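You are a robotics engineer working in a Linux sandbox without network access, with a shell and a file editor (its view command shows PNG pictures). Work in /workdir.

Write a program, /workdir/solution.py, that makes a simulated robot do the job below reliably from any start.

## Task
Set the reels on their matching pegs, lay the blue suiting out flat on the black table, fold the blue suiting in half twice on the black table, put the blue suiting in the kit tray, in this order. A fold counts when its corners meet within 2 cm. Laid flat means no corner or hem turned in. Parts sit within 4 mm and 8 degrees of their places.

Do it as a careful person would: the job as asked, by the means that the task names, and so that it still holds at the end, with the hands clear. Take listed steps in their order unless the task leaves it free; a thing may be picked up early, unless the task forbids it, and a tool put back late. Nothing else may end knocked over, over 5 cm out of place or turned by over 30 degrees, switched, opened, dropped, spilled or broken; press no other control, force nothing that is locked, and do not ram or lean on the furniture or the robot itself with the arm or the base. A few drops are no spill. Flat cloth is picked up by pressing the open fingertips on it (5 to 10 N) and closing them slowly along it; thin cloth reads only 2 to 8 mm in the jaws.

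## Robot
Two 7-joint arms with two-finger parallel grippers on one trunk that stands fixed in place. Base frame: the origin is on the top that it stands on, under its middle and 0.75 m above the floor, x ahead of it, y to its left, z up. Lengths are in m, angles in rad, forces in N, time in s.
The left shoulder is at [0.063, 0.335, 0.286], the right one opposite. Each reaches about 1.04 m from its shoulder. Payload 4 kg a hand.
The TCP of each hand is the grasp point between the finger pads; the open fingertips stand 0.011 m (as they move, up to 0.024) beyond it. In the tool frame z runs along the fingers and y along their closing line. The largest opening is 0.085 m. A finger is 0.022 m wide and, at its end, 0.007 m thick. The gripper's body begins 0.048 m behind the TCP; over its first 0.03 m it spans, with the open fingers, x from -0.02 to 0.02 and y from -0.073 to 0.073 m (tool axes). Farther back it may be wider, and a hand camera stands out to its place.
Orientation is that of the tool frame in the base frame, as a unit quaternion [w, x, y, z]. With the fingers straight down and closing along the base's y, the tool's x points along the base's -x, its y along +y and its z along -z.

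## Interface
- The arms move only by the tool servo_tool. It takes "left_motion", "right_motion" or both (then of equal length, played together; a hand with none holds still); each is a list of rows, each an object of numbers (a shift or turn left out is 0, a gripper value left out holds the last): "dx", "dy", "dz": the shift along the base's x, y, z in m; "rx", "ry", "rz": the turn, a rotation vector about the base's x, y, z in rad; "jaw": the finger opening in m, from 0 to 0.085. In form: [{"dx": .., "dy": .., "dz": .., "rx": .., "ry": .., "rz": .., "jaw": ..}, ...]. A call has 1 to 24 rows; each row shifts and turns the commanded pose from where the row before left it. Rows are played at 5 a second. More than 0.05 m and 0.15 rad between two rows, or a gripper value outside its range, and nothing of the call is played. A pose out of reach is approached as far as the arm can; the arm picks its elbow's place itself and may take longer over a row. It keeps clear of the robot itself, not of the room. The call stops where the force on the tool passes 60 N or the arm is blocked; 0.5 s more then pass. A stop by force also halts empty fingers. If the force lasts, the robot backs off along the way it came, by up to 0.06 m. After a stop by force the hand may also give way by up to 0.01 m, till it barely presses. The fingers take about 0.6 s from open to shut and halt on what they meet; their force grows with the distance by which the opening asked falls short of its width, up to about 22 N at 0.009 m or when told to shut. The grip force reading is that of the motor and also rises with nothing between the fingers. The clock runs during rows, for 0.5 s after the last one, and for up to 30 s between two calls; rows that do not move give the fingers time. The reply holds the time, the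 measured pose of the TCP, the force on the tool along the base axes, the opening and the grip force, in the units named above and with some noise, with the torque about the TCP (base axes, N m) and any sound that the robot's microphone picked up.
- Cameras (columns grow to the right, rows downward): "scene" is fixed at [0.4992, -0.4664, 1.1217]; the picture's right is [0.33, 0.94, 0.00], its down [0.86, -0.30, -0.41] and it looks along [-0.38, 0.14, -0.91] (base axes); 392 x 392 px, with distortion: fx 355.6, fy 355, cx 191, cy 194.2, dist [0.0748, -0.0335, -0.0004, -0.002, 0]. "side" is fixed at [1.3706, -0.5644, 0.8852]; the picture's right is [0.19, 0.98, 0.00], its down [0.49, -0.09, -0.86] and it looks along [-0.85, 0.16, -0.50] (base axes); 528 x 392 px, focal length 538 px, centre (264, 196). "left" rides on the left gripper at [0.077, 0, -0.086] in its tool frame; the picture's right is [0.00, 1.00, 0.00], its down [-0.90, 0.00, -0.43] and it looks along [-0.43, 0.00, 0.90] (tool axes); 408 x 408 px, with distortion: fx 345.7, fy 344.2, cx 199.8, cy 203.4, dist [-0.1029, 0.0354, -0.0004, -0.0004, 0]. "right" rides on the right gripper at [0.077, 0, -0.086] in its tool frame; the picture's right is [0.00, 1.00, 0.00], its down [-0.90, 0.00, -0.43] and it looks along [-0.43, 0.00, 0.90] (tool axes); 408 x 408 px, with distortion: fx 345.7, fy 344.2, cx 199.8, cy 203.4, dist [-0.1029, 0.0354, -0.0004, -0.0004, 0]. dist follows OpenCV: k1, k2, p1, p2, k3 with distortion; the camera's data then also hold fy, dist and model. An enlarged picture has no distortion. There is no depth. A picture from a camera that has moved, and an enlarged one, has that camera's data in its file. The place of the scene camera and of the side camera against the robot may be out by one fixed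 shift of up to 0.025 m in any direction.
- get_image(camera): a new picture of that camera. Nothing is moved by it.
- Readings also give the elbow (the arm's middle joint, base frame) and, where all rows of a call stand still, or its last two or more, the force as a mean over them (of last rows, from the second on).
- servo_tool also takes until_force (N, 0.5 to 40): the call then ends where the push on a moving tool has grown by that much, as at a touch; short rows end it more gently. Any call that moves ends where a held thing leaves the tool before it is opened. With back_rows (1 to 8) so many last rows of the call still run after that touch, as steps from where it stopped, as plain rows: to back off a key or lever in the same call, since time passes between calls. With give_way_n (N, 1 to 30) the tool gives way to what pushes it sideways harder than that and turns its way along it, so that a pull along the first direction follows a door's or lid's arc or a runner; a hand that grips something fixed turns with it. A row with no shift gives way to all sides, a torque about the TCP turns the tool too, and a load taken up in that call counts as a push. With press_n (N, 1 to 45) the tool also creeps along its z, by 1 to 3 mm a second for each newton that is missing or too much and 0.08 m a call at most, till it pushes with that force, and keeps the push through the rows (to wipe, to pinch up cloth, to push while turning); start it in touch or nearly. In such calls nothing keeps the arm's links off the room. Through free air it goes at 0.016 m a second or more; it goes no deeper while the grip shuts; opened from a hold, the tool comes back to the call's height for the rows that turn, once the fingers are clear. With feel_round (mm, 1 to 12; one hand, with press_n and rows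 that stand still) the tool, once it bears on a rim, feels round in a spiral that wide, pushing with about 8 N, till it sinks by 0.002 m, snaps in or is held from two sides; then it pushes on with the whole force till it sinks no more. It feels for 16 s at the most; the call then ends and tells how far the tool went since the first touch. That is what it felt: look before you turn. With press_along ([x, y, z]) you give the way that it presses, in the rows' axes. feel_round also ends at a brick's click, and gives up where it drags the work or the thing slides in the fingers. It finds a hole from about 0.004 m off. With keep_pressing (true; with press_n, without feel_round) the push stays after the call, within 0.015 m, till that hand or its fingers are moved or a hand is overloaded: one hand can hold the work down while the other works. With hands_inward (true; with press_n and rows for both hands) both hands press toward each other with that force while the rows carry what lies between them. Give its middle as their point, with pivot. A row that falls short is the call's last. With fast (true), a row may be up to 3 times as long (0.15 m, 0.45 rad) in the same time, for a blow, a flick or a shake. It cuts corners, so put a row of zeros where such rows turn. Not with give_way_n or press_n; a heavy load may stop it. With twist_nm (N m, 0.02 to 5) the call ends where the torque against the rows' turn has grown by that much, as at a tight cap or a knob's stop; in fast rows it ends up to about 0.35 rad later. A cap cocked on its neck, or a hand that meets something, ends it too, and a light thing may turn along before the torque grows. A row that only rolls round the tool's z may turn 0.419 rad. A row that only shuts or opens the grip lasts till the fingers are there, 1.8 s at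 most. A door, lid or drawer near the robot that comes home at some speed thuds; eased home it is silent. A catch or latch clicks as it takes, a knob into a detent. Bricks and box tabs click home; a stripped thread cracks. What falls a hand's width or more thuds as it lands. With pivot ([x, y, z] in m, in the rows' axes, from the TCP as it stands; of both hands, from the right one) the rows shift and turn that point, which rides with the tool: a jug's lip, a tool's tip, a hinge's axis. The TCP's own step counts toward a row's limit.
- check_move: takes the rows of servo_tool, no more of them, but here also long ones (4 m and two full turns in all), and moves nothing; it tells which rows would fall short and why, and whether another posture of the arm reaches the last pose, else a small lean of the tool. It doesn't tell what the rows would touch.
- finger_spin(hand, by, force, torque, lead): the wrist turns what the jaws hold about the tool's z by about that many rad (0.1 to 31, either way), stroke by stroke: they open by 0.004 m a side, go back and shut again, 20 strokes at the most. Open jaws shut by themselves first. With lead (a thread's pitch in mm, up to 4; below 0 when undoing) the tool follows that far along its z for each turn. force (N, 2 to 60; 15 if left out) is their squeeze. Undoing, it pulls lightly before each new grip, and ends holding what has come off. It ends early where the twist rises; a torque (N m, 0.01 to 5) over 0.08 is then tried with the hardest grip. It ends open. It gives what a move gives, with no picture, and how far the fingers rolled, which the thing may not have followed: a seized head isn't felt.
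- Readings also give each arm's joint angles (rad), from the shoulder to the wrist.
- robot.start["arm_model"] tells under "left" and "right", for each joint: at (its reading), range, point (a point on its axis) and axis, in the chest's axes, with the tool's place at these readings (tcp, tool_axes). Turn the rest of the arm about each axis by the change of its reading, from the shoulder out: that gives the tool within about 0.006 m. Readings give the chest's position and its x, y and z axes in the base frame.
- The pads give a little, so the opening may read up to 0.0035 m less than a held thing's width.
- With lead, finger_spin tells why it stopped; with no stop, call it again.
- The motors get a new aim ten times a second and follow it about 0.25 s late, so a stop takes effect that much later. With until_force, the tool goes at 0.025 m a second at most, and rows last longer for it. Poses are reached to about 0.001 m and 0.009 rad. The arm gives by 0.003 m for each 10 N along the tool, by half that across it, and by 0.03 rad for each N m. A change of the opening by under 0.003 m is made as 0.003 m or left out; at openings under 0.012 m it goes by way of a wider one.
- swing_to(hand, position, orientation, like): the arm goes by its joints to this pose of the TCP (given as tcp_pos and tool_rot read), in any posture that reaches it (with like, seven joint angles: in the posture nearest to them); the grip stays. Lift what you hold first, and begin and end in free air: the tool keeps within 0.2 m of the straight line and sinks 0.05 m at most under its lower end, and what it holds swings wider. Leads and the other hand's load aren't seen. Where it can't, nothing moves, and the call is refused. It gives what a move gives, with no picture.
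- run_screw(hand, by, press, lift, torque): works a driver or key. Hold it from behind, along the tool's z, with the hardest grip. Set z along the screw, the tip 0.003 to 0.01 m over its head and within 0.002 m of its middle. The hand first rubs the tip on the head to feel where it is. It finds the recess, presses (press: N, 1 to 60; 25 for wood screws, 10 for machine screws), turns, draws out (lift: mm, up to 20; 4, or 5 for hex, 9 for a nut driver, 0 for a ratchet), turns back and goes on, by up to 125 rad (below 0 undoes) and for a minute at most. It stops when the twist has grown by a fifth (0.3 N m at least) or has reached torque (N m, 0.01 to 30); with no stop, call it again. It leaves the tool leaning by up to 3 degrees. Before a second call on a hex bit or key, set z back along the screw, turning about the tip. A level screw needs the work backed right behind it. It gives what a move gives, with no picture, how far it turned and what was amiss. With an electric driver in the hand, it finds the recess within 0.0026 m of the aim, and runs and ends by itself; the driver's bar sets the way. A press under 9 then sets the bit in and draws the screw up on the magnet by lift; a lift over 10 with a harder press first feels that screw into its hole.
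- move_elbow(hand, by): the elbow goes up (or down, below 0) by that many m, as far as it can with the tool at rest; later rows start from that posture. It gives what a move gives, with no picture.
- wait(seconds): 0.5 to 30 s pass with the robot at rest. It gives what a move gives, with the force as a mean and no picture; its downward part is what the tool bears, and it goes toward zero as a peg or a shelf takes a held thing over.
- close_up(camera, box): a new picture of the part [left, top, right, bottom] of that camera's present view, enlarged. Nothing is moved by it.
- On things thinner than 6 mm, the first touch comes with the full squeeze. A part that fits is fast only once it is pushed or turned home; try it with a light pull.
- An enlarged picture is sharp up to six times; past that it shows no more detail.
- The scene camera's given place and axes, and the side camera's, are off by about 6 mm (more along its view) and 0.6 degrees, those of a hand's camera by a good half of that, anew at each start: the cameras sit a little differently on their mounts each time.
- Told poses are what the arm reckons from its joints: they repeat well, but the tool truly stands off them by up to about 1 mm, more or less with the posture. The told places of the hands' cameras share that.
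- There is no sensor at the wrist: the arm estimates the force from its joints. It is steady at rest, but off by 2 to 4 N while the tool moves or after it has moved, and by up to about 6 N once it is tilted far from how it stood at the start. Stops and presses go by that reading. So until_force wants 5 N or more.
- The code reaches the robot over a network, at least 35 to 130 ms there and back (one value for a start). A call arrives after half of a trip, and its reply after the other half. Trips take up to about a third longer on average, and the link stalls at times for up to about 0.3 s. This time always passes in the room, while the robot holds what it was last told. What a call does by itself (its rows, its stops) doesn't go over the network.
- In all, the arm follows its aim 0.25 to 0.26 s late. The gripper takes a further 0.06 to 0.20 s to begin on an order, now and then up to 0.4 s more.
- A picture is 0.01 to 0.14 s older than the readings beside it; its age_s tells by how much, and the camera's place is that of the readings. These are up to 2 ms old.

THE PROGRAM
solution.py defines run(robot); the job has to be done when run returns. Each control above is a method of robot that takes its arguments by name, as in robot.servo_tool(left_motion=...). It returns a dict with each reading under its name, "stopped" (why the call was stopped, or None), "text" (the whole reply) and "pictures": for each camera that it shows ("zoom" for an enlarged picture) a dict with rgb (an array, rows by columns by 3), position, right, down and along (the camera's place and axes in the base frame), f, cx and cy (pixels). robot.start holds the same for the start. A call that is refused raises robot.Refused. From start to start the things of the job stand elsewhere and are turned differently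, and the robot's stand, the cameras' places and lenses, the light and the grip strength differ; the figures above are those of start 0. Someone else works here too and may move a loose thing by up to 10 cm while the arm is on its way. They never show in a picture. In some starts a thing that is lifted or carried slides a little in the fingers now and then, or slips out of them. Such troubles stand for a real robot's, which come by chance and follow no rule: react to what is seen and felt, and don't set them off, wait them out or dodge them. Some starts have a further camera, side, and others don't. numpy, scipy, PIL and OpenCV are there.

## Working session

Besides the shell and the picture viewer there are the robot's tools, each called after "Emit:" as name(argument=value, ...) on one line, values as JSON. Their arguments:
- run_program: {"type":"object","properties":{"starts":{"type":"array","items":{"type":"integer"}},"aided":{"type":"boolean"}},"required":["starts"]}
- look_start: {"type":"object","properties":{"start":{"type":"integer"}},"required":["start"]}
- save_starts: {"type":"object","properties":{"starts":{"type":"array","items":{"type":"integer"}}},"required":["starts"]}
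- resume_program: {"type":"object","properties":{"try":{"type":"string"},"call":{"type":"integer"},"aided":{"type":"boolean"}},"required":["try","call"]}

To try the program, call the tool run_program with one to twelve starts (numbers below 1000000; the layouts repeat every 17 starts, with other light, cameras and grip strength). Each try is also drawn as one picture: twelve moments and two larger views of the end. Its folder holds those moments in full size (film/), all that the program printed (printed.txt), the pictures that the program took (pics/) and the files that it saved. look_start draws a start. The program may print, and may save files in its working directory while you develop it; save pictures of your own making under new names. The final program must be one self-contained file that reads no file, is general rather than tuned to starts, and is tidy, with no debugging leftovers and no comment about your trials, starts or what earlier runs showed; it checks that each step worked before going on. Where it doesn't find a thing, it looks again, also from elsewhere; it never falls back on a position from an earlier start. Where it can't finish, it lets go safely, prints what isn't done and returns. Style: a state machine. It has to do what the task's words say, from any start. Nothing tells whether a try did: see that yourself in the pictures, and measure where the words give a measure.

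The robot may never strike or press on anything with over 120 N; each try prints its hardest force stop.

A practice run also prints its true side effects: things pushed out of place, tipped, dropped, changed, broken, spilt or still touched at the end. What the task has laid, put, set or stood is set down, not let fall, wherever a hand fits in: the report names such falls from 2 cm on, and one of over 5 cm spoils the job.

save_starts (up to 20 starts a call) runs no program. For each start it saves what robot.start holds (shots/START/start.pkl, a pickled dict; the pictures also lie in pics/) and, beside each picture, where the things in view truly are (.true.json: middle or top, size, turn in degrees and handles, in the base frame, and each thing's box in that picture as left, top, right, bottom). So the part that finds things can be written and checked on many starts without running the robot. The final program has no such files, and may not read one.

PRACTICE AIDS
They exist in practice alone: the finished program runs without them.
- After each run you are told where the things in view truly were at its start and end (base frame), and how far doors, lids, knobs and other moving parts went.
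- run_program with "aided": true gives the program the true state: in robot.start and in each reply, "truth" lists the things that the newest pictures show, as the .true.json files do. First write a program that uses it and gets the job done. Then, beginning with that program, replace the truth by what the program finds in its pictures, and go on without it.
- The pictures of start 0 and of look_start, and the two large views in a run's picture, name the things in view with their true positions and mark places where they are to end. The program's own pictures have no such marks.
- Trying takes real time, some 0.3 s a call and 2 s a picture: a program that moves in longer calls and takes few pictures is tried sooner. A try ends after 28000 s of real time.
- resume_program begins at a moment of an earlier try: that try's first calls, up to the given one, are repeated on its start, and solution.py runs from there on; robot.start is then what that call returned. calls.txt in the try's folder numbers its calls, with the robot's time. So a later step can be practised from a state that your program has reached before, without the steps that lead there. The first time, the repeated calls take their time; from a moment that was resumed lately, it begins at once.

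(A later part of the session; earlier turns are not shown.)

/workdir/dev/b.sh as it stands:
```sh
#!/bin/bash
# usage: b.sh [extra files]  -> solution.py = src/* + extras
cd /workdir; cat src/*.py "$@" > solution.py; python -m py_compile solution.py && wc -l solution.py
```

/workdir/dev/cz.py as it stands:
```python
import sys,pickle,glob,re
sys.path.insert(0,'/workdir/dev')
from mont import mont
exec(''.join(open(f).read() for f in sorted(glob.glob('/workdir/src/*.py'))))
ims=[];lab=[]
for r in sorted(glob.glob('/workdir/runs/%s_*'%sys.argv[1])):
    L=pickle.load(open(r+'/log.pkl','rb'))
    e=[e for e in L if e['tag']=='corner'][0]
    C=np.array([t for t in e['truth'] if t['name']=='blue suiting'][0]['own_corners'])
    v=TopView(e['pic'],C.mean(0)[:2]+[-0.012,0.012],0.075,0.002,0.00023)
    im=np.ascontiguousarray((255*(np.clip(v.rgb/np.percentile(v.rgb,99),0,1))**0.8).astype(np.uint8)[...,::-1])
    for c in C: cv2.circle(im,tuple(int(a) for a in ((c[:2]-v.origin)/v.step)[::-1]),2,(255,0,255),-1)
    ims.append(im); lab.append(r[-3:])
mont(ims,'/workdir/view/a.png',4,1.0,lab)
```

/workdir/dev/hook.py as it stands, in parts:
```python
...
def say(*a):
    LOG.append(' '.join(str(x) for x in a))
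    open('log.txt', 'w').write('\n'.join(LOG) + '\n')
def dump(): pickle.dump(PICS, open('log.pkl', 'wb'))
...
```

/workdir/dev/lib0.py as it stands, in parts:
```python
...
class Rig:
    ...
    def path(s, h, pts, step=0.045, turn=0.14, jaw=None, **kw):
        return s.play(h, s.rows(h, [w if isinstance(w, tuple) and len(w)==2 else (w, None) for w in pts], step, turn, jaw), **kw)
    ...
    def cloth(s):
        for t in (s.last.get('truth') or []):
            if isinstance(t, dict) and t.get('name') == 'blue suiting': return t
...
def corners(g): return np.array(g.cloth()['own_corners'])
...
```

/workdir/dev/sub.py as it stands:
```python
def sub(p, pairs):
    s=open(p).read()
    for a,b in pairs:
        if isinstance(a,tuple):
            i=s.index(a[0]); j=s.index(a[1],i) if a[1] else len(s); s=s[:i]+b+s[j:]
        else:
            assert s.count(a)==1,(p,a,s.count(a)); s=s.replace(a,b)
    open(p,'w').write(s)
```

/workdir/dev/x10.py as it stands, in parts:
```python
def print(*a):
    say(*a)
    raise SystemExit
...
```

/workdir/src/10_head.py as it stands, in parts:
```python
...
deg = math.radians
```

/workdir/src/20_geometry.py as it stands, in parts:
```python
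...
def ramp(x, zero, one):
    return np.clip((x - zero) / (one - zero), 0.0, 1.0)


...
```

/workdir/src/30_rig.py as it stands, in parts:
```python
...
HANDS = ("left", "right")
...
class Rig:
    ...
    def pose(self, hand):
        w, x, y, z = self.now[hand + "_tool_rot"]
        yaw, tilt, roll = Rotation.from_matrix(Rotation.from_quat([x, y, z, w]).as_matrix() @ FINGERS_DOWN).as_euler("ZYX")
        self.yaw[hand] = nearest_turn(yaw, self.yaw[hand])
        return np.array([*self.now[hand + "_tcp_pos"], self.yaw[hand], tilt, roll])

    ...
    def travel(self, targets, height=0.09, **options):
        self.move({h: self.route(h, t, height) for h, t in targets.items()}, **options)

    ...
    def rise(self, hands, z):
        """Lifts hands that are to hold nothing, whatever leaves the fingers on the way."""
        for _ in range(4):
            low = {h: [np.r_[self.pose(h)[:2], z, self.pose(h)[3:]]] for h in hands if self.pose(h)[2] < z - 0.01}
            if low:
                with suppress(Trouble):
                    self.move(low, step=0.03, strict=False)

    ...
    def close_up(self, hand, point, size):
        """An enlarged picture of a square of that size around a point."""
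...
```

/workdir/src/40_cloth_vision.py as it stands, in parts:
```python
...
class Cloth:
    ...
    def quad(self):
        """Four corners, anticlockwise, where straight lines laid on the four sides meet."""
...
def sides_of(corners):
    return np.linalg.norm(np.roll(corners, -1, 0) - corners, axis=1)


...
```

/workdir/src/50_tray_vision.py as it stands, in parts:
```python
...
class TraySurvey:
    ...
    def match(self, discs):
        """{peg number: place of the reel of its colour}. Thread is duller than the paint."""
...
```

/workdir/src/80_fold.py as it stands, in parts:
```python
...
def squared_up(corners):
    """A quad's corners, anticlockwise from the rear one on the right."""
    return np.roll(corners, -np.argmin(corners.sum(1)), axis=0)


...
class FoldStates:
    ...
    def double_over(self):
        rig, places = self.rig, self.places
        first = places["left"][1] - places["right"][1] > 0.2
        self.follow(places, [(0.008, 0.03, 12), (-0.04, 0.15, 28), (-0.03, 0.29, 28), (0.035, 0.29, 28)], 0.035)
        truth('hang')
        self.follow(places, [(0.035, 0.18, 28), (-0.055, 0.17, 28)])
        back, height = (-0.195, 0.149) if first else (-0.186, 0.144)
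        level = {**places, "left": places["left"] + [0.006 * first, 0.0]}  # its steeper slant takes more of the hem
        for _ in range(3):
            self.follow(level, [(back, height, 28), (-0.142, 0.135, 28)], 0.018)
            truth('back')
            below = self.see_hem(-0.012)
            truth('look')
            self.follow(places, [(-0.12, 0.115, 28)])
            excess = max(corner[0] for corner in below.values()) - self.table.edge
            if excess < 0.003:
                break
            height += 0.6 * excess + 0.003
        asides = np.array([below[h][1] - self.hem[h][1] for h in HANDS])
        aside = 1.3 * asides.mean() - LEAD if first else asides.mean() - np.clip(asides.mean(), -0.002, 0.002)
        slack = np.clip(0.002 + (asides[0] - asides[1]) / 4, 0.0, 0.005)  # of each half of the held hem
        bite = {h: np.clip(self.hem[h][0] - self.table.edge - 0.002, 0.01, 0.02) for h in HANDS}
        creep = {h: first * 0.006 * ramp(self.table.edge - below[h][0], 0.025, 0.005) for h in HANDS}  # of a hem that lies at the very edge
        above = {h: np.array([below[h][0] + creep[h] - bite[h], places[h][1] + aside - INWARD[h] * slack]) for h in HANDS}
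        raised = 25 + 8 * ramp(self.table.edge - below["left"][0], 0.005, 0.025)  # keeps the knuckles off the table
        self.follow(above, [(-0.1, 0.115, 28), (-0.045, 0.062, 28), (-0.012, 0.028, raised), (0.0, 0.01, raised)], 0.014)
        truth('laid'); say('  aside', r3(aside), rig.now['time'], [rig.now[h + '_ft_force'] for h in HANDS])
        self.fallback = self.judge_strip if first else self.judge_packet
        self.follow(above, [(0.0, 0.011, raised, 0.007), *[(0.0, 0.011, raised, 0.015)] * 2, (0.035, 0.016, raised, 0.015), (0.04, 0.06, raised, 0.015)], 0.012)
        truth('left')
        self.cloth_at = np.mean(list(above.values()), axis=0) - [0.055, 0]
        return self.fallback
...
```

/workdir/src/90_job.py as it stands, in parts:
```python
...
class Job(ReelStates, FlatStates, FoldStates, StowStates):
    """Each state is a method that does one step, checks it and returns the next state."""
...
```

```bash
cd /workdir; cat src/70_flat.py
```

```text
# ---------------------------------------------------------------- laying the cloth flat

SIDE = 0.297  # of the square cloth
PINCH = 0.044  # the opening with which cloth is pinched up
LOOK_HEIGHT = 0.52
LOOKOUTS = [(0.18, -0.70), (0.05, -0.82), (0.24, -0.5), (0.24, -0.1), (0.24, 0.12), (-0.15, -0.7)]
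LEFT_WAIT = pose((0.40, -0.27), 0.2, deg(85), deg(35))
LEFT_PARK = pose((0.36, 0.3), 0.24, deg(120))
TRAY_SIDE = -0.42  # left of this y, the arms work over the tray
LEFT_LINE = -0.485  # the y along which the left hand lays the cloth
REARWARD = np.array([-1.0, 0.0])


class Table:
    """The front edge and the right end of the table, as far as they have been seen."""

    def __init__(self):
        self.fronts, self.ends = [], []
        self.felt = None  # where a fingertip met the front edge
        self.sight_error = np.zeros(3)  # by how much pictures from above place that edge wrongly

    def note(self, view, covered):
        valid = ndimage.binary_erosion(view.seen if covered is None else view.seen & ~grown(covered, 4), iterations=3)
        for found, edge in ((self.fronts, table_edge(view, valid, 0, 0.3, 0.46)), (self.ends, table_edge(view, valid, 1, -1.1, -0.82))):
            found += [] if edge is None else [edge]

    @property
    def edge(self):
        if not self.fronts:
            raise Trouble("the table's edge doesn't show")
        return self.felt or np.median(self.fronts)

    @property
    def front(self):
        """As far as the table is sure to reach."""
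        return self.edge - 0.006

    def margin(self, points):
        """How far inside the edges points lie."""
        end = np.median(self.ends) + 0.006 if self.ends else -np.inf
        return np.minimum(self.front - points[..., 0], points[..., 1] - end)


def pinch_spot(cloth, table, tip, yaw):
    """The place nearest to a tip at which both open fingertips stand on the cloth, or None."""
    ticks = np.arange(-0.07, 0.071, 0.002)
    spots = tip + np.stack(np.meshgrid(ticks, ticks), -1).reshape(-1, 2)
    feet = spots + np.array([[(PINCH / 2 + 0.003) * a * left_of(heading(yaw)) + 0.013 * b * heading(yaw)] for a in (-1, 1) for b in (-1, 1)])
    off_cloth = np.maximum(0.005 - cloth.inset(feet), 0).mean(0)
    cost = np.linalg.norm(spots - tip, axis=1) + 6 * off_cloth + (table.margin(feet).min(0) < 0.006)
    return spots[cost.argmin()] if cost.min() < 0.075 else None


def lead_spot(cloth, table, way):
    """Where two open fingers stand on the cloth, just inside the middle of the side that faces a way.
    On the left side, they keep ahead of the right arm's base."""
    middle = np.array([max(cloth.centre[0], 0.25), cloth.centre[1]]) if way[1] > 0.5 else cloth.centre
    ahead, aside = (ticks.ravel() for ticks in np.meshgrid(*[np.arange(-0.2, 0.2, 0.002)] * 2))
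    spots = middle + np.outer(ahead, way) + np.outer(aside, left_of(way))
    inset = np.min([cloth.inset(spots + side * left_of(way)) for side in (-0.035, 0.035)], axis=0)
    unfit = (inset < 0.004) | (table.margin(spots) < 0.06)
    if unfit.all():
        raise Trouble("too little of the suiting lies on the table")
    return spots[np.argmin(2 * np.abs(aside) - ahead + 10 * np.maximum(0.023 - inset, 0) + 9 * unfit)]


class Pair:
    """Two tips of the outline by which the hands could spread the cloth, and how much they promise."""

    def __init__(self, cloth, table, i, j):
        self.tips = cloth.outline[[i, j]]
        self.span = np.linalg.norm(self.tips[0] - self.tips[1])
        self.yaw = bearing(self.tips[0] - self.tips[1])
        arc = min(cloth.arc(i, j), cloth.arc(j, i), key=len)
        line = cloth.outline[arc]
        free = table.margin(line) > 0.004
        self.hem = max(np.maximum(way * cloth.hem[arc] * free, 0).mean() for way in (-1, 1))
        self.corners = cloth.corner[[i, j]] * (table.margin(self.tips) > -0.012)
        bulge = np.abs((line - self.tips[0]) @ left_of(heading(self.yaw))).max()
        hem_length = min(self.hem * len(arc) * SPACING, SIDE) * ramp(bulge, 0.09, 0.03)
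        one_hem = cloth.hem[arc[:22]].sum() * cloth.hem[arc[-22:]].sum() > 0  # both ends lie the same way to the stripes
        neighbours = one_hem * ramp(self.corners.min(), 0.25, 0.6)
        self.cornered = neighbours > 0.4
        self.whole = neighbours > 0.7 and self.hem > 0.75 and abs(self.span - SIDE) < 0.03
        self.facing = unit(self.tips.mean(0) - cloth.centre)
        self.score = (hem_length + 0.05 * self.corners.sum() + 0.25 * neighbours + 0.1 * self.whole + 0.5 * min(self.span, SIDE)
                      - 0.5 * bulge - 4 * max(self.span - SIDE - 0.02, 0))


class FlatStates:
    """Both hands spread the cloth, again and again by the best pair of tips, till it lies flat."""

    def view_cloth(self, spot, size=0.52, yaw=0.0):
        """The cloth as the right hand's camera sees it from over a spot, or None."""
        rig = self.rig
        eye = np.array([min(spot[0], 0.25), spot[1]])
        rig.station("right", rig.camera_pose(eye, LOOK_HEIGHT, yaw), 0.2, 0.085)
        picture = rig.close_up("right", [*spot, 0.0], size)
        view = TopView({**picture, "position": picture["position"] - self.table.sight_error}, spot, size + 0.06)
        mask = cloth_mask(view)
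        self.table.note(view, mask)
        return None if mask is None else Cloth(view, mask)

    def stand_by(self, place):
        rig = self.rig
        if np.linalg.norm((rig.pose("left") - place)[:3]) > 0.01:
            rig.station("left", place, 0.15, PINCH)

    def see_cloth(self, size=0.5):
        """The whole cloth, looked for where it was last and then all over the table."""
        for spot in [self.cloth_at] + LOOKOUTS:
            for _ in range(3):
                if spot[1] > TRAY_SIDE:
                    self.stand_by(LEFT_PARK)
                elif self.rig.pose("right")[1] < TRAY_SIDE:
                    self.stand_by(LEFT_WAIT)
                cloth = self.view_cloth(spot, size, deg(130) if spot[1] > TRAY_SIDE else 0.0)
                size = 0.56
                if cloth is None:
                    break
                self.cloth_at = spot = cloth.centre
                if not cloth.cut_off:
                    note('cloth', cloth=cloth)
                    return cloth
        raise Trouble("the suiting doesn't show")

    def base_clearance(self, spot, yaw):
        """How far from the right arm's base a hand passes that leans from a spot toward yaw."""
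        return (self.rig.base["right"] - spot) @ left_of(heading(yaw))

    def left_leans(self, spot, wanted):
        """(yaw, tilt), the best first, with which the left hand gets to a spot past the right arm's base.

        The less it leans, the better it pinches."""
        rig, leans = self.rig, []
        for tilt in np.radians([22, 30, 38, 46]):
            for yaw in np.radians(np.arange(50, 131, 8)):
                wrist = np.r_[spot, 0.03] - HAND_LENGTH * tool_axes(pose(spot, 0, yaw, tilt))[:, 2]
                if np.linalg.norm(wrist - rig.shoulder["left"]) < ARM_LENGTH - 0.005 and self.base_clearance(spot, yaw) > 0.112:
                    leans.append((yaw, tilt))
        return sorted(leans, key=lambda lean: abs(lean[0] - wanted) + 1.5 * lean[1])

    def holds_for(self, cloth, pair):
        """{hand: pose} for pinching a pair of tips, or None if the hands don't get there."""
        right = pinch_spot(cloth, self.table, pair.tips[1], pair.yaw)
        near = pinch_spot(cloth, self.table, pair.tips[0], deg(90))
        if right is None or near is None or not deg(15) < pair.yaw < deg(165):
            return None
        right = self.rig.right_pose([right], pair.yaw)
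        if self.rig.wrist_room([right[:2]], *right[3:5]) < WRIST_ROOM:
            return None
        for yaw, tilt in self.left_leans(near, pair.yaw)[:6]:
            left = pinch_spot(cloth, self.table, pair.tips[0], yaw)
            apart = 0.0 if left is None else np.linalg.norm(left - right[:2])
            if apart > 0.06:
                holds = {"left": pose(left, 0.025, yaw, tilt), "right": np.r_[right[:4], min(right[4], -deg(25) * ramp(apart, 0.13, 0.07)), 0]}
                if self.rig.reaches({h: [p + UP, p] for h, p in holds.items()}, PINCH):
                    return holds
        return None

    def last_handling(self):
        return next((state for state in reversed(self.history) if state in ("pull_open", "spread", "swivel")), None)

    def stalls(self):
        """For how many spreads the cloth hasn't come any further open."""
        best = stalls = 0
        for share in self.shares.values():
            best, stalls = (share, 0) if share > best + 0.025 else (best, stalls + 1)
        return stalls

    def ranked_pairs(self, cloth):
        pairs = [Pair(cloth, self.table, i, j) for i in cloth.tips for j in cloth.tips if i != j]
        pairs = [p for p in pairs if p.span > (0.06 if p.cornered else 0.14)]
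        stalls, fault = self.stalls(), min(rim_of(cloth.quad()), key=lambda point: cloth.inset([point])[0])
        lasting = cloth.area > 0.82 * SIDE ** 2 and (stalls > 2 or self.pair and self.pair.whole)
        for pair in pairs:
            if self.last_handling() == "swivel":
                pair.score, pair.whole = pair.score - 0.4 * pair.facing[0], pair.whole and self.pair.whole
            elif lasting and clearance(pair.tips, [fault]) < 0.05:  # a fault that hanging leaves has to be stretched out
                pair.score, pair.whole = pair.score + 0.5, False
            pair.score -= 0.1 * stalls * max(pair.facing[0], 0)  # the front hem is the one that was just held
        return sorted(pairs, key=lambda p: -p.score)

    def rear_hem(self, cloth):
        """Spread by its rear hem the cloth turns over, so what was tucked under comes to lie on top."""
        corners = squared_up(cloth.quad())[[3, 0]]
        pair = Pair(cloth, self.table, *(np.linalg.norm(cloth.outline - corner, axis=1).argmin() for corner in corners))
        pair.span, pair.score = np.linalg.norm(corners[0] - corners[1]), 2.0
        pair.whole = pair.span > SIDE - 0.012
        return pair

    def worth_smoothing(self, cloth, dent):
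        """A first stroke is always tried, and more of them as long as they help."""
        depth = -cloth.inset([dent])[0]
        before = [old for place, old in self.smoothed if np.linalg.norm(cloth.centre + place - dent) < 0.04]
        return self.last_handling() != "swivel" and depth < 0.05 and len(before) < 3 and depth < min(before, default=1.0) - 0.003

    def judge_spread(self):
        """Looks at the cloth and chooses what brings it nearer to lying flat."""
        self.fallback, self.done = self.judge_spread, 0
        self.cloth = cloth = self.see_cloth()
        share, on_bare_table = cloth.area / SIDE ** 2, cloth.centre[1] < TRAY_SIDE
        if share > 0.55 and cloth.outline[:, 0].min() > 0.045 and self.needs_drawing_in(cloth, -0.003):
            return self.draw_in
        self.shares.setdefault(self.lately("spread"), share)
        corners = squared_up(cloth.quad())
        sides, outside = sides_of(corners), shape_faults(cloth, corners)[1]
        ease = 0.0005 * min(self.stalls(), 4)  # the pinches leave small creases, which spreading only moves about
        shunted = self.lately("move_aside", 2)  # that distorts the cloth a little
        square = share > 0.88 - 0.03 * shunted and sides.min() > 0.275 - 0.012 * shunted and sides.max() < 0.325 and outside < 0.014
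        dents = cloth.dents(0.0105 + ease) if square else []
        flat = square and not dents and share > 0.94 and sides.min() > 0.281 and outside < 0.009 + ease
        say('  quad', r3(sides), r3(outside), 'dents', [(r3(d, 2), r3(-cloth.inset([d])[0])) for d in dents], 'area', r3(share), 'margin', r3(self.table.margin(cloth.outline).min()), square)
        if flat and self.table.margin(cloth.outline).min() > -0.006 and abs(bearing(corners[2] - corners[1]) - deg(90)) < deg(18):
            self.done = 1
            short = LEFT_LINE + 0.005 - corners[2, 1]
            if short < 0.015 * shunted:
                say('  FLAT')
                return self.gauge_camera
            if self.lately("move_aside", 6) < 3:
                return self.moving_aside(short + 0.02)
        self.dent = next((dent for dent in dents if self.worth_smoothing(cloth, dent)), None)
        if self.dent is not None:
            return self.smooth
        if not on_bare_table or self.last_handling() != "pull_open" and (share < 0.38 or self.stalls() > 5 or len(self.shares) > 10):
            return self.pull_open
        return self.choose_pair([self.rear_hem(cloth)] * bool(dents) + self.ranked_pairs(cloth)[:20])

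    def choose_pair(self, pairs):
        """Takes the best pair that the hands reach, unless a much better one can be brought within reach."""
        pairs = [pair for pair in pairs if pair.score > 0.03]
        slides = self.cloth.area > 0.55 * SIDE ** 2 and pairs
        can_swivel = slides and self.last_handling() == "spread" and pairs[0].score > 0.5
        if slides and self.lately("move_aside", 2) == 0:
            endwise, leftmost = abs(pairs[0].facing[0]) > 0.8, self.cloth.outline[:, 1].max()
            short = LEFT_LINE - (max(pairs[0].tips[:, 1].max(), leftmost - 0.04) if endwise else leftmost)
            if short > 0.025 and (endwise or not can_swivel):
                return self.moving_aside(short)
        for pair in pairs:
            if can_swivel and pair.score < pairs[0].score - 0.14:
                break
            self.pair, self.holds = pair, self.holds_for(self.cloth, pair)
            if self.holds:
                say('  pair', 'score', r3(pair.score), 'hem', r3(pair.hem, 2), r3(pair.corners, 1), pair.whole, 'best', r3(pairs[0].score), 'facing', r3(pair.facing, 1), 'stalls', self.stalls(), 'left', r3(self.holds['left'][:2]), r3(np.degrees(self.holds['left'][3:5]), 0))
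                note('holds', holds=self.holds)
                return self.spread
        if can_swivel:
            self.pair = pairs[0]
            return self.swivel
        return self.pull_open

    def smooth(self):
        """One fingertip holds the cloth while the other strokes out over a corner or hem that is turned up.

        The hand has to stand upright for that, which it can't near its arm's base."""
        rig, cloth, dent = self.rig, self.cloth, self.dent
        depth = -cloth.inset([dent])[0]
        out = unit(dent - cloth.outline[np.linalg.norm(cloth.outline - dent, axis=1) < depth + 0.02].mean(0) + 0.01 * unit(dent - cloth.centre))
        stroke = np.clip(2 * depth + 0.008, depth + 0.028, 0.084)
        spot = dent - stroke * out
        room = min(rig.room_to_left(place, WRIST_ROOM) for place in (spot, (spot + dent) / 2))
        if room < 0 and self.lately("move_aside", 3) == 0:
            return self.moving_aside(room - 0.012)
        self.smoothed.append((dent - cloth.centre, depth))
        yaw = nearest_turn(bearing(out) + math.pi / 2, rig.easy_yaw("right", spot), math.pi)
        hold = pose(spot, 0, yaw, 0.0, deg(3) * np.sign(left_of(heading(yaw)) @ out))  # the stroking finger just clears the table
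        say('  smooth', r3(dent), r3(depth), r3(out, 2), r3(np.degrees(hold[3:]), 0))
        rig.pin({"right": hold})
        jaws = np.linspace(0, stroke, math.ceil(stroke / 0.004) + 1)
        rows = [{**dict(zip(("dx", "dy"), (out * (b - a) / 2).tolist())), "dz": finger_reach(b) - finger_reach(a), "jaw": b} for a, b in zip(jaws.tolist(), jaws[1:].tolist())]
        rig.play({"right": rows}, press_n=PIN_FORCE, press_along=[0, 0, -1])
        rig.rise(["right"], 0.08)
        return self.judge_spread

    def swivel(self):
        """Turns the cloth on the table till the chosen pair lies at the rear, where both hands reach it."""
        rig, centre = self.rig, self.cloth.centre
        turn = nearest_turn(math.pi - bearing(self.pair.facing), 0.0)
        self.cloth_at = np.array([self.table.edge - 0.18, LEFT_LINE - SIDE / 2])
        say('  swivel', r3(np.degrees(turn), 0))
        rig.pin({"right": pose(centre, 0, rig.easy_yaw("right", centre) - turn / 2)}, 0.085)
        rig.slide({"right": self.cloth_at - centre}, turn)
        rig.rise(["right"], 0.08)
        return self.judge_spread

    def lone_hold(self, cloth, way):
        """(pose, turn) with which the right hand takes the best tip in reach and makes it lead along a way."""
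        rig = self.rig
        tips = sorted(cloth.tips, key=lambda i: -cloth.corner[i] - 3 * np.linalg.norm(cloth.outline[i] - cloth.centre))
        middle = cloth.view.points(np.unravel_index(cloth.depth.argmax(), cloth.depth.shape))
        for tip in [*cloth.outline[tips], middle, *cloth.outline[::20]]:
            near = cloth.outline[np.linalg.norm(cloth.outline - tip, axis=1) < 0.05]
            outward = bearing(tip - near.mean(0)) if len(near) else bearing(way)
            turn = nearest_turn(bearing(way) - outward, 0.0)
            yaw = nearest_turn(outward + math.pi / 2, rig.easy_yaw("right", tip) - 0.35 * turn, math.pi)
            spot = pinch_spot(cloth, self.table, tip, yaw)
            if spot is not None and self.tray.room(spot) > 0.04:
                hold = pose(spot, 0.025, yaw)
                if rig.reaches({"right": rig.route("right", hold, 0.1)}, PINCH):
                    return hold, np.clip(yaw + turn, deg(-10), deg(250)) - yaw
        raise Trouble("no part of the suiting is in reach")

    def pull_open(self):
        """The right hand lifts the best corner and draws it to where the left hand can join in."""
        rig, cloth = self.rig, self.cloth
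        self.fallback, self.done, self.shares, self.smoothed, self.pair = self.judge_spread, 0, {}, [], None
        start, end = np.array([0.06, -0.84]), np.array([self.table.front - 0.075, LEFT_LINE + 0.035])
        hold, turn = self.lone_hold(cloth, end - start)
        spot, yaw = hold[:2], hold[3]
        note('holds', holds={'right': hold})
        gaps = rig.pinch({"right": hold}, PINCH, self.tray.floor_at(spot))
        say('  pull', gaps)
        lift = [pose((spot + cloth.centre) / 2, 0.12, yaw)]
        if cloth.centre[1] > TRAY_SIDE:
            lift = rig.route("right", pose((0.3, -0.56), 0.46, yaw + turn), 0.46)
        rig.move({"right": lift + [pose(start, 0.22, yaw + turn)]}, step=0.04, strict=False)
        rig.move({"right": [pose(start + 0.9 * (end - start), 0.05, yaw + turn), pose(end, 0.033, yaw + turn)]}, step=0.03, strict=False)
        rig.let_go(["right"], 0.012 * unit(end - start))
        self.cloth_at = end + 0.4 * (start - end)
        return self.judge_spread

    def spread(self):
        """Lifts the cloth by two tips, draws it taut and lays it toward the table's front edge.

        Held corners would curl under on the table, so they are let go just at the edge."""
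        rig, pair, self.smoothed = self.rig, self.pair, []
        gaps = rig.pinch(self.holds, PINCH)
        span = np.linalg.norm(self.holds["left"][:2] - self.holds["right"][:2])
        whole = pair.whole and max(gaps) < 0.0028
        gathered = abs(math.sin(self.holds["left"][3] - pair.yaw))  # jaws that close askew also take up some of the span

        def way(*stations):
            return {"left": [pose((x, LEFT_LINE), z, np.interp(x, [0.13, 0.28], [deg(60), deg(88)]), deg(45)) for x, z in stations],
                    "right": [pose((x, LEFT_LINE - span), z, deg(90)) for x, z in stations]}

        span = span + SIDE - 0.009 - pair.span - 0.012 * gathered if whole else max(span - 0.005 - 0.02 * gathered, 0.13)
        rig.move(way((0.2, 0.2), (0.17, 0.33)), step=0.035, strict=False)
        for _ in range(0 if whole else 3):
            taut = rig.shift(["right"], [0, -0.072, 0], rows=24, until_force=5)
            span = rig.pose("left")[1] - rig.pose("right")[1] - 0.008 * taut
            if taut or span > SIDE:
                break
        say('  spread', r3(gaps, 4), 'span', r3(span), whole, 't', rig.now['time'])
        rig.move(way((0.13, 0.33), (0.13, 0.3)), step=0.02, strict=False)
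        self.cloth_at = np.array([0.24, LEFT_LINE - span / 2])
        if not whole and self.cloth.area < 0.45 * SIDE ** 2:  # a heap could tumble over the edge
            rig.move(way((0.135, 0.235), (0.28, 0.09), (self.table.front - 0.04, 0.033)), step=0.02)
            rig.let_go(HANDS, (0.012, 0.0))
            return self.judge_spread
        reach = self.table.front + 0.018 + 0.03  # x + z stays the same, so the cloth is neither dragged nor pleated
        rig.move(way((0.13, 0.285), (0.145, reach - 0.145), (0.28, reach - 0.28), (reach - 0.03, 0.03)), step=0.02)
        rig.let_go(["right"], (0.0, 0.0))
        return self.draw_back

    def draw_back(self):
        """The right hand pins the cloth before the left lets go, so it can't slide off, and draws it back."""
        rig = self.rig
        cloth = self.view_cloth(self.cloth_at)
        if cloth is not None: note('cloth', cloth=cloth)
        if cloth is None:
            raise Trouble("too little of the suiting lies on the table")
        rear = lead_spot(cloth, self.table, REARWARD)[0]
        corners = [i for i in cloth.tips if cloth.corner[i] > 0.5 and cloth.outline[i, 0] < rear + 0.02]
        if len(corners) == 2 and np.ptp(cloth.outline[corners, 1]) > SIDE - 0.02:
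            by = np.array([self.table.front - 0.01 - SIDE, LEFT_LINE + 0.015]) - cloth.outline[corners].max(0)
        else:
            by = REARWARD * max(cloth.outline[:, 0].min() + SIDE + 0.012 * (cloth.area > 0.5 * SIDE ** 2) - self.table.front, 0.03)
        by = self.pin_lead(cloth, REARWARD, by)
        say('  back', r3(by))
        rig.shift(HANDS, [0.035, 0, 0], rows=3)
        rig.let_go(["left"], (0.0, 0.0))
        rig.slide({"right": by - [0.035, 0]})
        rig.rise(["right"], 0.08)
        self.cloth_at = cloth.centre + by
        return self.judge_spread

    def pin_lead(self, cloth, way, by):
        """Pins the side of the cloth that faces a way, to be drawn by a shift. Tells that shift, bent to pass the arm's base."""
        spot = lead_spot(cloth, self.table, way)
        by = by + [0.0, min(self.rig.room_to_left(spot + by, 0.19), 0.0)]
        self.rig.pin({"right": self.rig.right_pose([spot, spot + by], nearest_turn(bearing(way), deg(45), math.pi))}, 0.07)
        return by

    def drag(self, by):
        by = self.pin_lead(self.cloth, unit(by), by)
        self.rig.slide({"right": by})
        self.rig.rise(["right"], 0.08)
        self.cloth_at = self.cloth.centre + by
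        return self.fallback

    def needs_drawing_in(self, cloth, overhang):
        return cloth.outline[:, 0].max() > self.table.edge + overhang and self.lately("draw_in", 7) < 2

    def draw_in(self):
        """Draws cloth that stands over the table's edge back onto the table."""
        over = self.cloth.outline[:, 0].max() - self.table.edge
        say('  draw in', r3(over))
        return self.drag(REARWARD * (0.016 + over + 0.5 * max(over, 0)))  # what droops looks shorter than it is

    def moving_aside(self, leftward):
        self.leftward = leftward
        return self.move_aside

    def move_aside(self):
        """Draws the cloth along the table's edge, to where a hand can work on it."""
        say('  aside by', r3(self.leftward))
        return self.drag(np.array([0.0, self.leftward]))
```

```bash
cd /workdir; ls runs | cut -c1-3 | uniq -c | tail -12; cat > dev/f7.py <<'E'
import sys,glob,re,numpy as np
rows=[]
for run in sys.argv[1:]:
  for r in sorted(glob.glob('/workdir/runs/%s_*'%run)):
    T=open(r+'/log.txt').read().split('\n')
    for i,l in enumerate(T):
        if not l.startswith('   T flat'): continue
        seg=[]
        for m in T[i+1:]:
            if m.startswith('   T flat') or re.match(r'[a-z_]+: ',m): break
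            seg.append(m)
            if m.startswith('   T left'): break
        if not seg or not seg[-1].startswith('   T left'): continue
        hems=[eval(m[6:]) for m in seg if m.startswith('  hem')]
        g=lambda tag:[np.array(eval(re.match(r'   T \w+ (\[\[.*?\]\])',m).group(1))) for m in seg if m.startswith('   T '+tag)][-1]
        aside=float([m for m in seg if m.startswith('  aside ')][0].split()[1])*1000
        a,b=hems[0],hems[-1]
        if None in (a['left'],a['right'],b['left'],b['right']): continue
        G,K,F=g('gripped'),g('look'),g('left')
        bl,br=b['left'][0],b['right'][0]
        rows.append((int(run),aside,bl-380,br-380,F[3,0]-bl,F[0,0]-br,F[2,0]-bl,F[1,0]-br,a['left'][0]-380,a['right'][0]-380,G[2,0]-380,G[1,0]-380))
R=np.array(rows,float)
np.set_printoptions(suppress=True,linewidth=200)
print(R)
A=np.c_[np.ones(len(R)),R[:,1],np.clip(R[:,2],-25,-5)+15,np.clip(R[:,3],-25,-5)+15]
for k,n in ((4,'lowL'),(5,'lowR')):
    c=np.linalg.lstsq(A,R[:,k],rcond=None)[0]; print(n,c.round(2),(R[:,k]-A@c).std().round(1),R[:,k].std().round(1))
S=R[R[:,0]==R[-1,0]]
cr=lambda x:6*np.clip((x+25)/20,0,1)
A=np.c_[np.ones(len(S)),S[:,1]]
for k,j,n in ((6,2,'topL'),(7,3,'topR')):
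    y=S[:,k]-cr(S[:,j]); c=np.linalg.lstsq(A,y,rcond=None)[0]; print(n,y.round(),c.round(2),(y-A@c).std().round(1))
E
python dev/f7.py 062 063 064 066
```

```text
     12 055
      1 056
      1 057
      1 058
     12 059
      1 060
      1 061
     12 062
      1 063
     12 064
     12 065
     12 066
[[ 62.   7.  -5.   0.   3.   5.  -5.   3.  20.  15.  19.  20.]
 [ 62.   1.  11.   9.   1.   2.  -2.   0.  18.  17.  22.  20.]
 [ 62.   8. -14.  -4.   6.   0.  -5.  -3.  21.  20.  17.  19.]
 [ 62.   9. -20.   4.   2.   2.   1.  -8.  22.  24.  25.  20.]
 [ 62.   6.   2.   2.   9.  15. -11.   1.  21.  17.  17.  21.]
 [ 62.   7.  -8.  -4.   4.   7.   0.   2.  20.  16.  20.  23.]
 [ 62.   0.  -6.  -5.  -1.   7.  -3.   4.  19.  16.  20.  22.]
 [ 62.   7. -40.   3. -12.  13.   2.  -1.  20.  23.  24.  23.]
 [ 62.   5.  -1.   4.   1.   9. -10.   1.  21.  16.  14.  20.]
 [ 62.   5. -12.  -2.  -2.   4.  -5.   1.  23.  19.  21.  22.]
 [ 62.   8.  -8.  -2.   2.   1.  -3.   2.  19.  17.  18.  21.]
 [ 62.   5.  -2.  -4.   4.   6.   1.   2.  18.  18.  20.  19.]
 [ 62.  10. -21.  -1.   1.   3.   3.  -1.  19.  19.  23.  21.]
 [ 64.  -4. -22. -21.  -2.  15.   0.   8.  21.  17.  23.  24.]
 [ 64.   3. -13.  -7.   0.   3.  -3.  -8.  20.  22.  19.  17.]
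 [ 64.   3. -11.  -6.  -1.  11.  -4.   3.  19.  15.  18.  19.]
 [ 64.   8. -37. -10.  -5.  14.  -4.  -1.  20.  18.  17.  20.]
 [ 64.   4. -40.  -7. -10.  15.   4.   1.  18.  17.  20.  21.]
 [ 64.   5. -26.  -4.  -5.  13.  -1.  -3.  23.  14.  25.  10.]
 [ 64.  -4. -25. -20.   1.   5.   1.   4.  21.  22.  18.  24.]
 [ 64.  -4. -29. -25.  -2.   5.   6.   6.  18.  18.  24.  25.]
 [ 64.  -4.  -2.  -8.  -3.   7.  -6.   1.  20.  20.  18.  23.]
 [ 64.  -4. -28. -14.   1.  11.   3.   0.  19.  18.  19.  20.]
 [ 66. -26.  -4. -28.   1.  14.   5.   2.  21.  23.  18.  24.]
 [ 66.  -6. -27. -29.  -3.   6.   3.  -4.  23.  18.  23.   1.]
 [ 66. -12. -14. -22.  -3.   5.   6.   3.  19.  21.  22.  22.]
 [ 66.   6. -21.  -2.  -1.  10.   4.   7.  17.  19.  19.  21.]
 [ 66.  -8.  -7.   0.  -3.  11.   9.   8.  16.  18.  17.  20.]
 [ 66. -11. -24. -24.  -3.   6.   9.   3.  17.  21.  23.  22.]
 [ 66.   3.  -8.  -2.   0.   3.   2.   3.  22.  22.  20.  20.]
 [ 66. -31.  -2. -24.  -9.  17.  10.   9.  16.  18.  19.  24.]
 [ 66.   1. -20. -15.  -3.   8.  -2.   0.  18.  16.  16.  15.]
 [ 66.  12. -14.  -2.   1.   9.  -6.  11.  18.  16.  10.  22.]
 [ 66. -10. -29. -31.  -5.   7.   7.   4.  20.  22.  23.  24.]
 [ 66. -25.   2. -19.  -1.  10.   4.   1.  20.  24.  19.  23.]
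 [ 66. -25.  -5. -19.  -6.   9.   2.   1.  16.  23.  11.  23.]]
lowL [ 0.9   0.47  0.45 -0.46] 3.0 4.2
lowR [ 6.23 -0.39 -0.25  0.37] 4.0 4.5
topL [-1.  3.  3.  3.  4.  9. -3.  4. -4. -9.  7. -2. -4.] [-0.28 -0.1 ] 4.6
topR [ 2. -4.  2.  1.  2.  3. -3.  9. -3.  5.  4. -1. -1.] [ 0.52 -0.07] 3.3
```

```bash
cd /workdir; cat >> dev/f7.py <<'E'
print()
for cl in (25,15,40):
  sk=np.clip(R[:,2]-R[:,3],-cl,cl)
  for k,n in ((4,'lowL'),(5,'lowR')):
    A=np.c_[np.ones(len(R)),R[:,1],sk]
    c=np.linalg.lstsq(A,R[:,k],rcond=None)[0]; print(cl,n,c.round(2),(R[:,k]-A@c).std().round(1),R[:,k].std().round(1))
    A=np.c_[np.ones(len(R)),R[:,1]+sk]
    c=np.linalg.lstsq(A,R[:,k],rcond=None)[0]; print('   one',c.round(2),(R[:,k]-A@c).std().round(1))
E
python dev/f7.py 062 064 066 | tail -12
```

```text
25 lowL [1.11 0.47 0.36] 2.9 4.2
   one [1.04 0.38] 3.2
25 lowR [ 6.65 -0.32 -0.2 ] 4.0 4.5
   one [ 6.72 -0.21] 4.2
15 lowL [0.84 0.41 0.4 ] 3.4 4.2
   one [0.89 0.41] 3.4
15 lowR [ 6.67 -0.31 -0.25] 4.0 4.5
   one [ 6.46 -0.31] 4.1
40 lowL [1.21 0.46 0.34] 2.5 4.2
   one [1.05 0.34] 2.9
40 lowR [ 6.54 -0.32 -0.19] 3.9 4.5
   one [ 6.7 -0.2] 4.1
```

```bash
cd /workdir; python - <<'E'
import sys
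sys.path.insert(0,'/workdir/dev')
from sub import sub
sub('src/80_fold.py',[
('places["left"] + [0.006 * first, 0.0]','places["left"] + [0.003 * first, 0.0]'),
('''        creep = {h: first * 0.006 * ramp(self.table.edge - below[h][0], 0.025, 0.005) for h in HANDS}  # of a hem that lies at the very edge
''','''        twist = np.clip(aside + below["left"][0] - below["right"][0], -0.02, 0.025)
        creep = {"left": first * (0.35 * twist), "right": first * (0.006 - 0.22 * twist)}  # the lower layer swings a little as the upper one comes down
''')])
E
cat > dev/x3.py <<'E'
_is_packet, _judge_strip = Job.is_packet, Job.judge_strip
def is_packet(self, cloth):
    rig = self.rig
    c = squared_up(cloth.quad())[1]
    rig.tag = 'corner'
    rig.close_up('right', [*c, 0.003], 0.1)
    try:
        rig.tag = 'oblique'
        rig.travel({'right': pose(c + [0.05, -0.05], 0.07, deg(135), deg(-20))}, height=0.15, strict=False)
        rig.close_up('right', [*c, 0.003], 0.09)
        rig.rise(['right'], 0.15)
    except Trouble as t: say('study', t)
    rig.tag = ''
    return _is_packet(self, cloth)
Job.is_packet = is_packet
def judge_strip(self):
    state = _judge_strip(self)
    if state.__name__ in ('turn_strip', 'push_out'):
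        for k in ((1, 2) if sides_of(self.corners)[1] > 0.2 else (0, 1)):
            self.rig.tag = 'sc%d%s' % (k, 'a' if sides_of(self.corners)[1] > 0.2 else 'b')
            self.rig.close_up('right', [*self.corners[k], 0.002], 0.1)
        self.rig.tag = ''
    return state
Job.judge_strip = judge_strip
def run(robot):
    global TIME_LIMIT
    TIME_LIMIT = 1000
    job = Job(robot)
    try: job.run()
    finally:
        say(dict(Counter(job.history)), job.rig.now['time'])
        dump()
E
python dev/cz.py 066; python - <<'E'
import sys,pickle,glob
import numpy as np
L=pickle.load(open(glob.glob('/workdir/runs/066_*620')[0]+'/log.pkl','rb'))
e=[e for e in L if e['tag']=='corner'][0]
print({k:(v if k!='rgb' else v.shape) for k,v in e['pic'].items()}, e['tcp'])
E
ls runs/066_*620; tail -5 runs/066_*620/calls.txt | cut -c1-300; grep -n -i "stop" runs/066_*620/calls.txt | cut -c1-300 | tail; cat runs/066_*620/printed.txt
```

```text
{'position': array([ 0.2502, -0.4903,  0.5177]), 'right': array([-0.0017,  1.    ,  0.0057]), 'down': array([9.893e-01, 8.000e-04, 1.462e-01]), 'along': array([ 0.1462,  0.0058, -0.9893]), 'f': 2111.9, 'cx': 504.2, 'cy': 63.9, 'age_s': 0.047, 'rgb': (408, 408, 3)} {'left': ([0.3999, -0.2711, 0.2008], [-0.223, -0.645, 0.702, -0.203], 0.0437), 'right': ([0.2989, -0.489, 0.4139], [-0.149, -0.001, 0.989, 0.002], 0.0852)}
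calls.txt
film
film.png
log.pkl
log.txt
pics
printed.txt
solution.py
479 1005.1 s servo_tool
480 1007.9 s servo_tool
481 1010.5 s servo_tool
482 1011.7 s servo_tool
483 1013.0 s servo_tool
spread: stopped in row 2 (left hand): the held thing left the tool; the commanded pose is now the measured one
not done: fold it twice; put it in the tray
```

View /workdir/view/a.png

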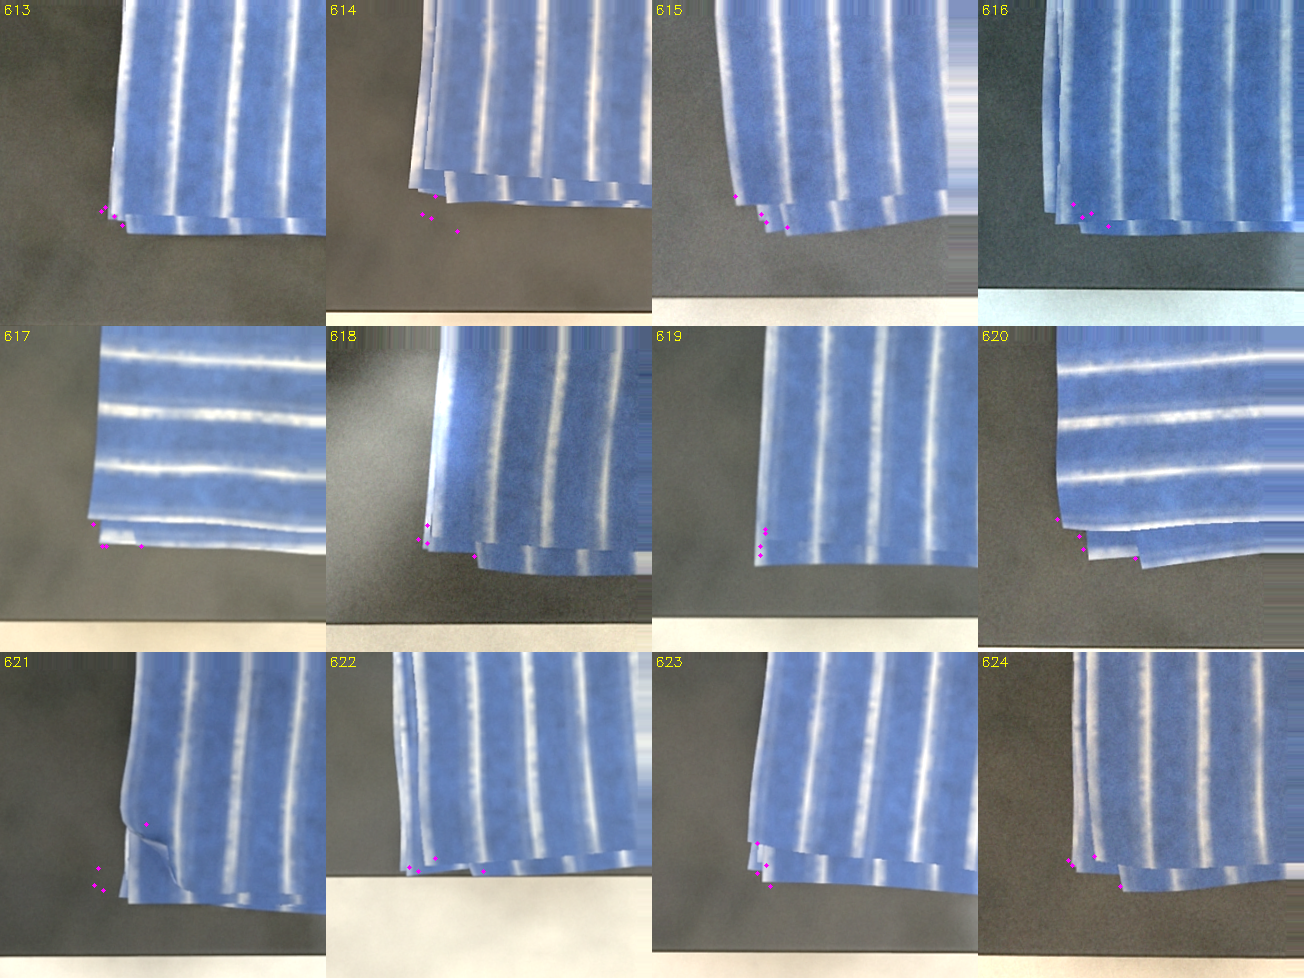

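```bash
cd /workdir; for s in 621 624 614; do echo == $s; grep -A9 "T flat" runs/066_*$s/log.txt | cut -c1-200 | head -12; done; grep -n "spread:" -B6 -A4 runs/066_*620/log.txt | cut -c1-250; bash dev/b.sh dev/hook.py dev/x3.py
```

```text
== 621
   T flat [[54, -762, 0], [351, -765, 0], [345, -482, 9], [60, -470, 0]] open 1.0 top 0.009 seen-true [[2, 0], [-6, 2], [4, 7], [-2, -2]]
  edge [0.381, 0.3756, 0.3763] 173.9
  felt True 0.3805 seen 0.3763 [1.4, 1.0, 0.3] 182.2
   T pushed [[109, -714, 0], [396, -715, -13], [398, -431, -4], [107, -424, 0]] open 0.96 top 0.007 
  hem {'left': [398.0, -425.0], 'right': [396.0, -717.0]}
   T open [[109, -714, 0], [396, -715, -13], [398, -431, -4], [107, -424, 0]] open 0.96 top 0.007 
   T gripped [[109, -714, 0], [402, -711, 2], [390, -434, 3], [107, -424, 0]] open 0.97 top 0.007 
  gaps [0.0016, 0.0016] [[1.0, -0.9, 2.3], [-0.7, -0.1, 1.0]] 212.9
   T hang [[456, -701, 9], [429, -712, 299], [417, -433, 295], [437, -411, 18]] open 0.17 top 0.301 R [-27, -11, 290] L [-20, -22, 277]
   T back [[384, -697, 0], [252, -711, 145], [245, -434, 140], [364, -406, 0]] open 0.53 top 0.147 
== 624
   T flat [[77, -766, 0], [366, -727, 0], [332, -443, 0], [43, -478, 1]] open 0.98 top 0.006 seen-true [[-1, -5], [2, -9], [9, 2], [0, 3]]
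  edge [0.381, 0.3822, 0.3833] 180.2
  felt True 0.3807 seen 0.3822 [-0.8, -0.5, 0.2] 189.1
   T pushed [[111, -723, 0], [397, -707, -14], [396, -423, -6], [103, -430, 1]] open 0.98 top 0.006 
  hem {'left': [396.0, -422.0], 'right': [403.0, -711.0]}
   T open [[111, -723, 0], [397, -707, -14], [396, -423, -6], [103, -430, 1]] open 0.98 top 0.006 
   T gripped [[114, -716, 0], [403, -707, 2], [391, -422, 7], [114, -423, 1]] open 0.97 top 0.015 
  gaps [0.0015, 0.0015] [[2.1, 0.3, 0.4], [0.4, -0.1, 2.6]] 215.1
   T hang [[435, -722, 16], [429, -707, 301], [418, -422, 298], [433, -433, 9]] open 0.15 top 0.303 R [-6, 15, 285] L [-15, 11, 289]
   T back [[365, -730, 0], [253, -707, 145], [246, -422, 142], [388, -439, -1]] open 0.55 top 0.148 
== 614
   T flat [[35, -727, 1], [322, -747, 0], [351, -463, 0], [57, -435, 2]] open 0.99 top 0.012 seen-true [[3, 1], [-2, 0], [-3, -3], [3, -3]]
  edge [0.3711, 0.3774, 0.377] 228.4
  felt True 0.3805 seen 0.377 [0.5, 0.6, -0.4] 236.7
   T pushed [[110, -709, 1], [389, -704, -14], [401, -417, -10], [109, -416, 2]] open 0.99 top 0.009 
  hem {'left': [403.0, -414.0], 'right': [398.0, -706.0]}
   T open [[110, -709, 1], [389, -704, -14], [401, -417, -10], [109, -416, 2]] open 0.99 top 0.009 
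   T gripped [[110, -709, 1], [381, -697, -3], [403, -414, 8], [109, -416, 2]] open 0.98 top 0.008 
  gaps [0.0015, 0.0015] [[0.2, -0.3, 0.2], [-1.4, -1.1, 3.3]] 265.3
   T hang [[383, -706, 16], [414, -697, 286], [425, -416, 305], [387, -415, 18]] open 0.16 top 0.305 R [31, 9, 270] L [38, -1, 287]
   T back [[355, -706, 0], [237, -698, 130], [256, -415, 150], [353, -414, 0]] open 0.49 top 0.15 
121-  quad [0.298, 0.102, 0.271, 0.157] 0.026 dents [] area 0.383 margin -0.013 False
122-  pair score 0.342 hem 0.87 [0.0, 1.0] False best 0.342 facing [0.7, -0.7] stalls 1 left [0.341, -0.485] [82.0, 38.0]
123-  spread [0.0017, 0.0017] span 0.181 False t 762.3
124-look 59 open 0.7 top 0.025 [[119, -699, 0], [157, -413, 0], [350, -487, 11], [326, -680, 0]]
125-  quad [0.262, 0.244, 0.208, 0.303] 0.006 dents [] area 0.693 margin 0.01 False
126-  pair score 0.693 hem 0.71 [0.9, 1.0] False best 0.693 facing [-1.0, 0.1] stalls 2 left [0.188, -0.432] [82.0, 22.0]
127:spread: stopped in row 2 (left hand): the held thing left the tool; the commanded pose is now the measured one 786.6
128-   T trouble [[340, -450, 8], [165, -415, 0], [136, -698, 0], [330, -670, 0]] open 0.66 top 0.023 
129-look 60 open 0.67 top 0.019 [[119, -696, 0], [165, -415, 0], [340, -450, 8], [330, -670, 0]]
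130-  quad [0.255, 0.266, 0.177, 0.294] 0.007 dents [] area 0.66 margin 0.016 False
131-  pair score 0.437 hem 0.43 [0.5, 0.4] False best 0.495 facing [-1.0, 0.0] stalls 3 left [0.193, -0.436] [82.0, 22.0]
1799 solution.py
```

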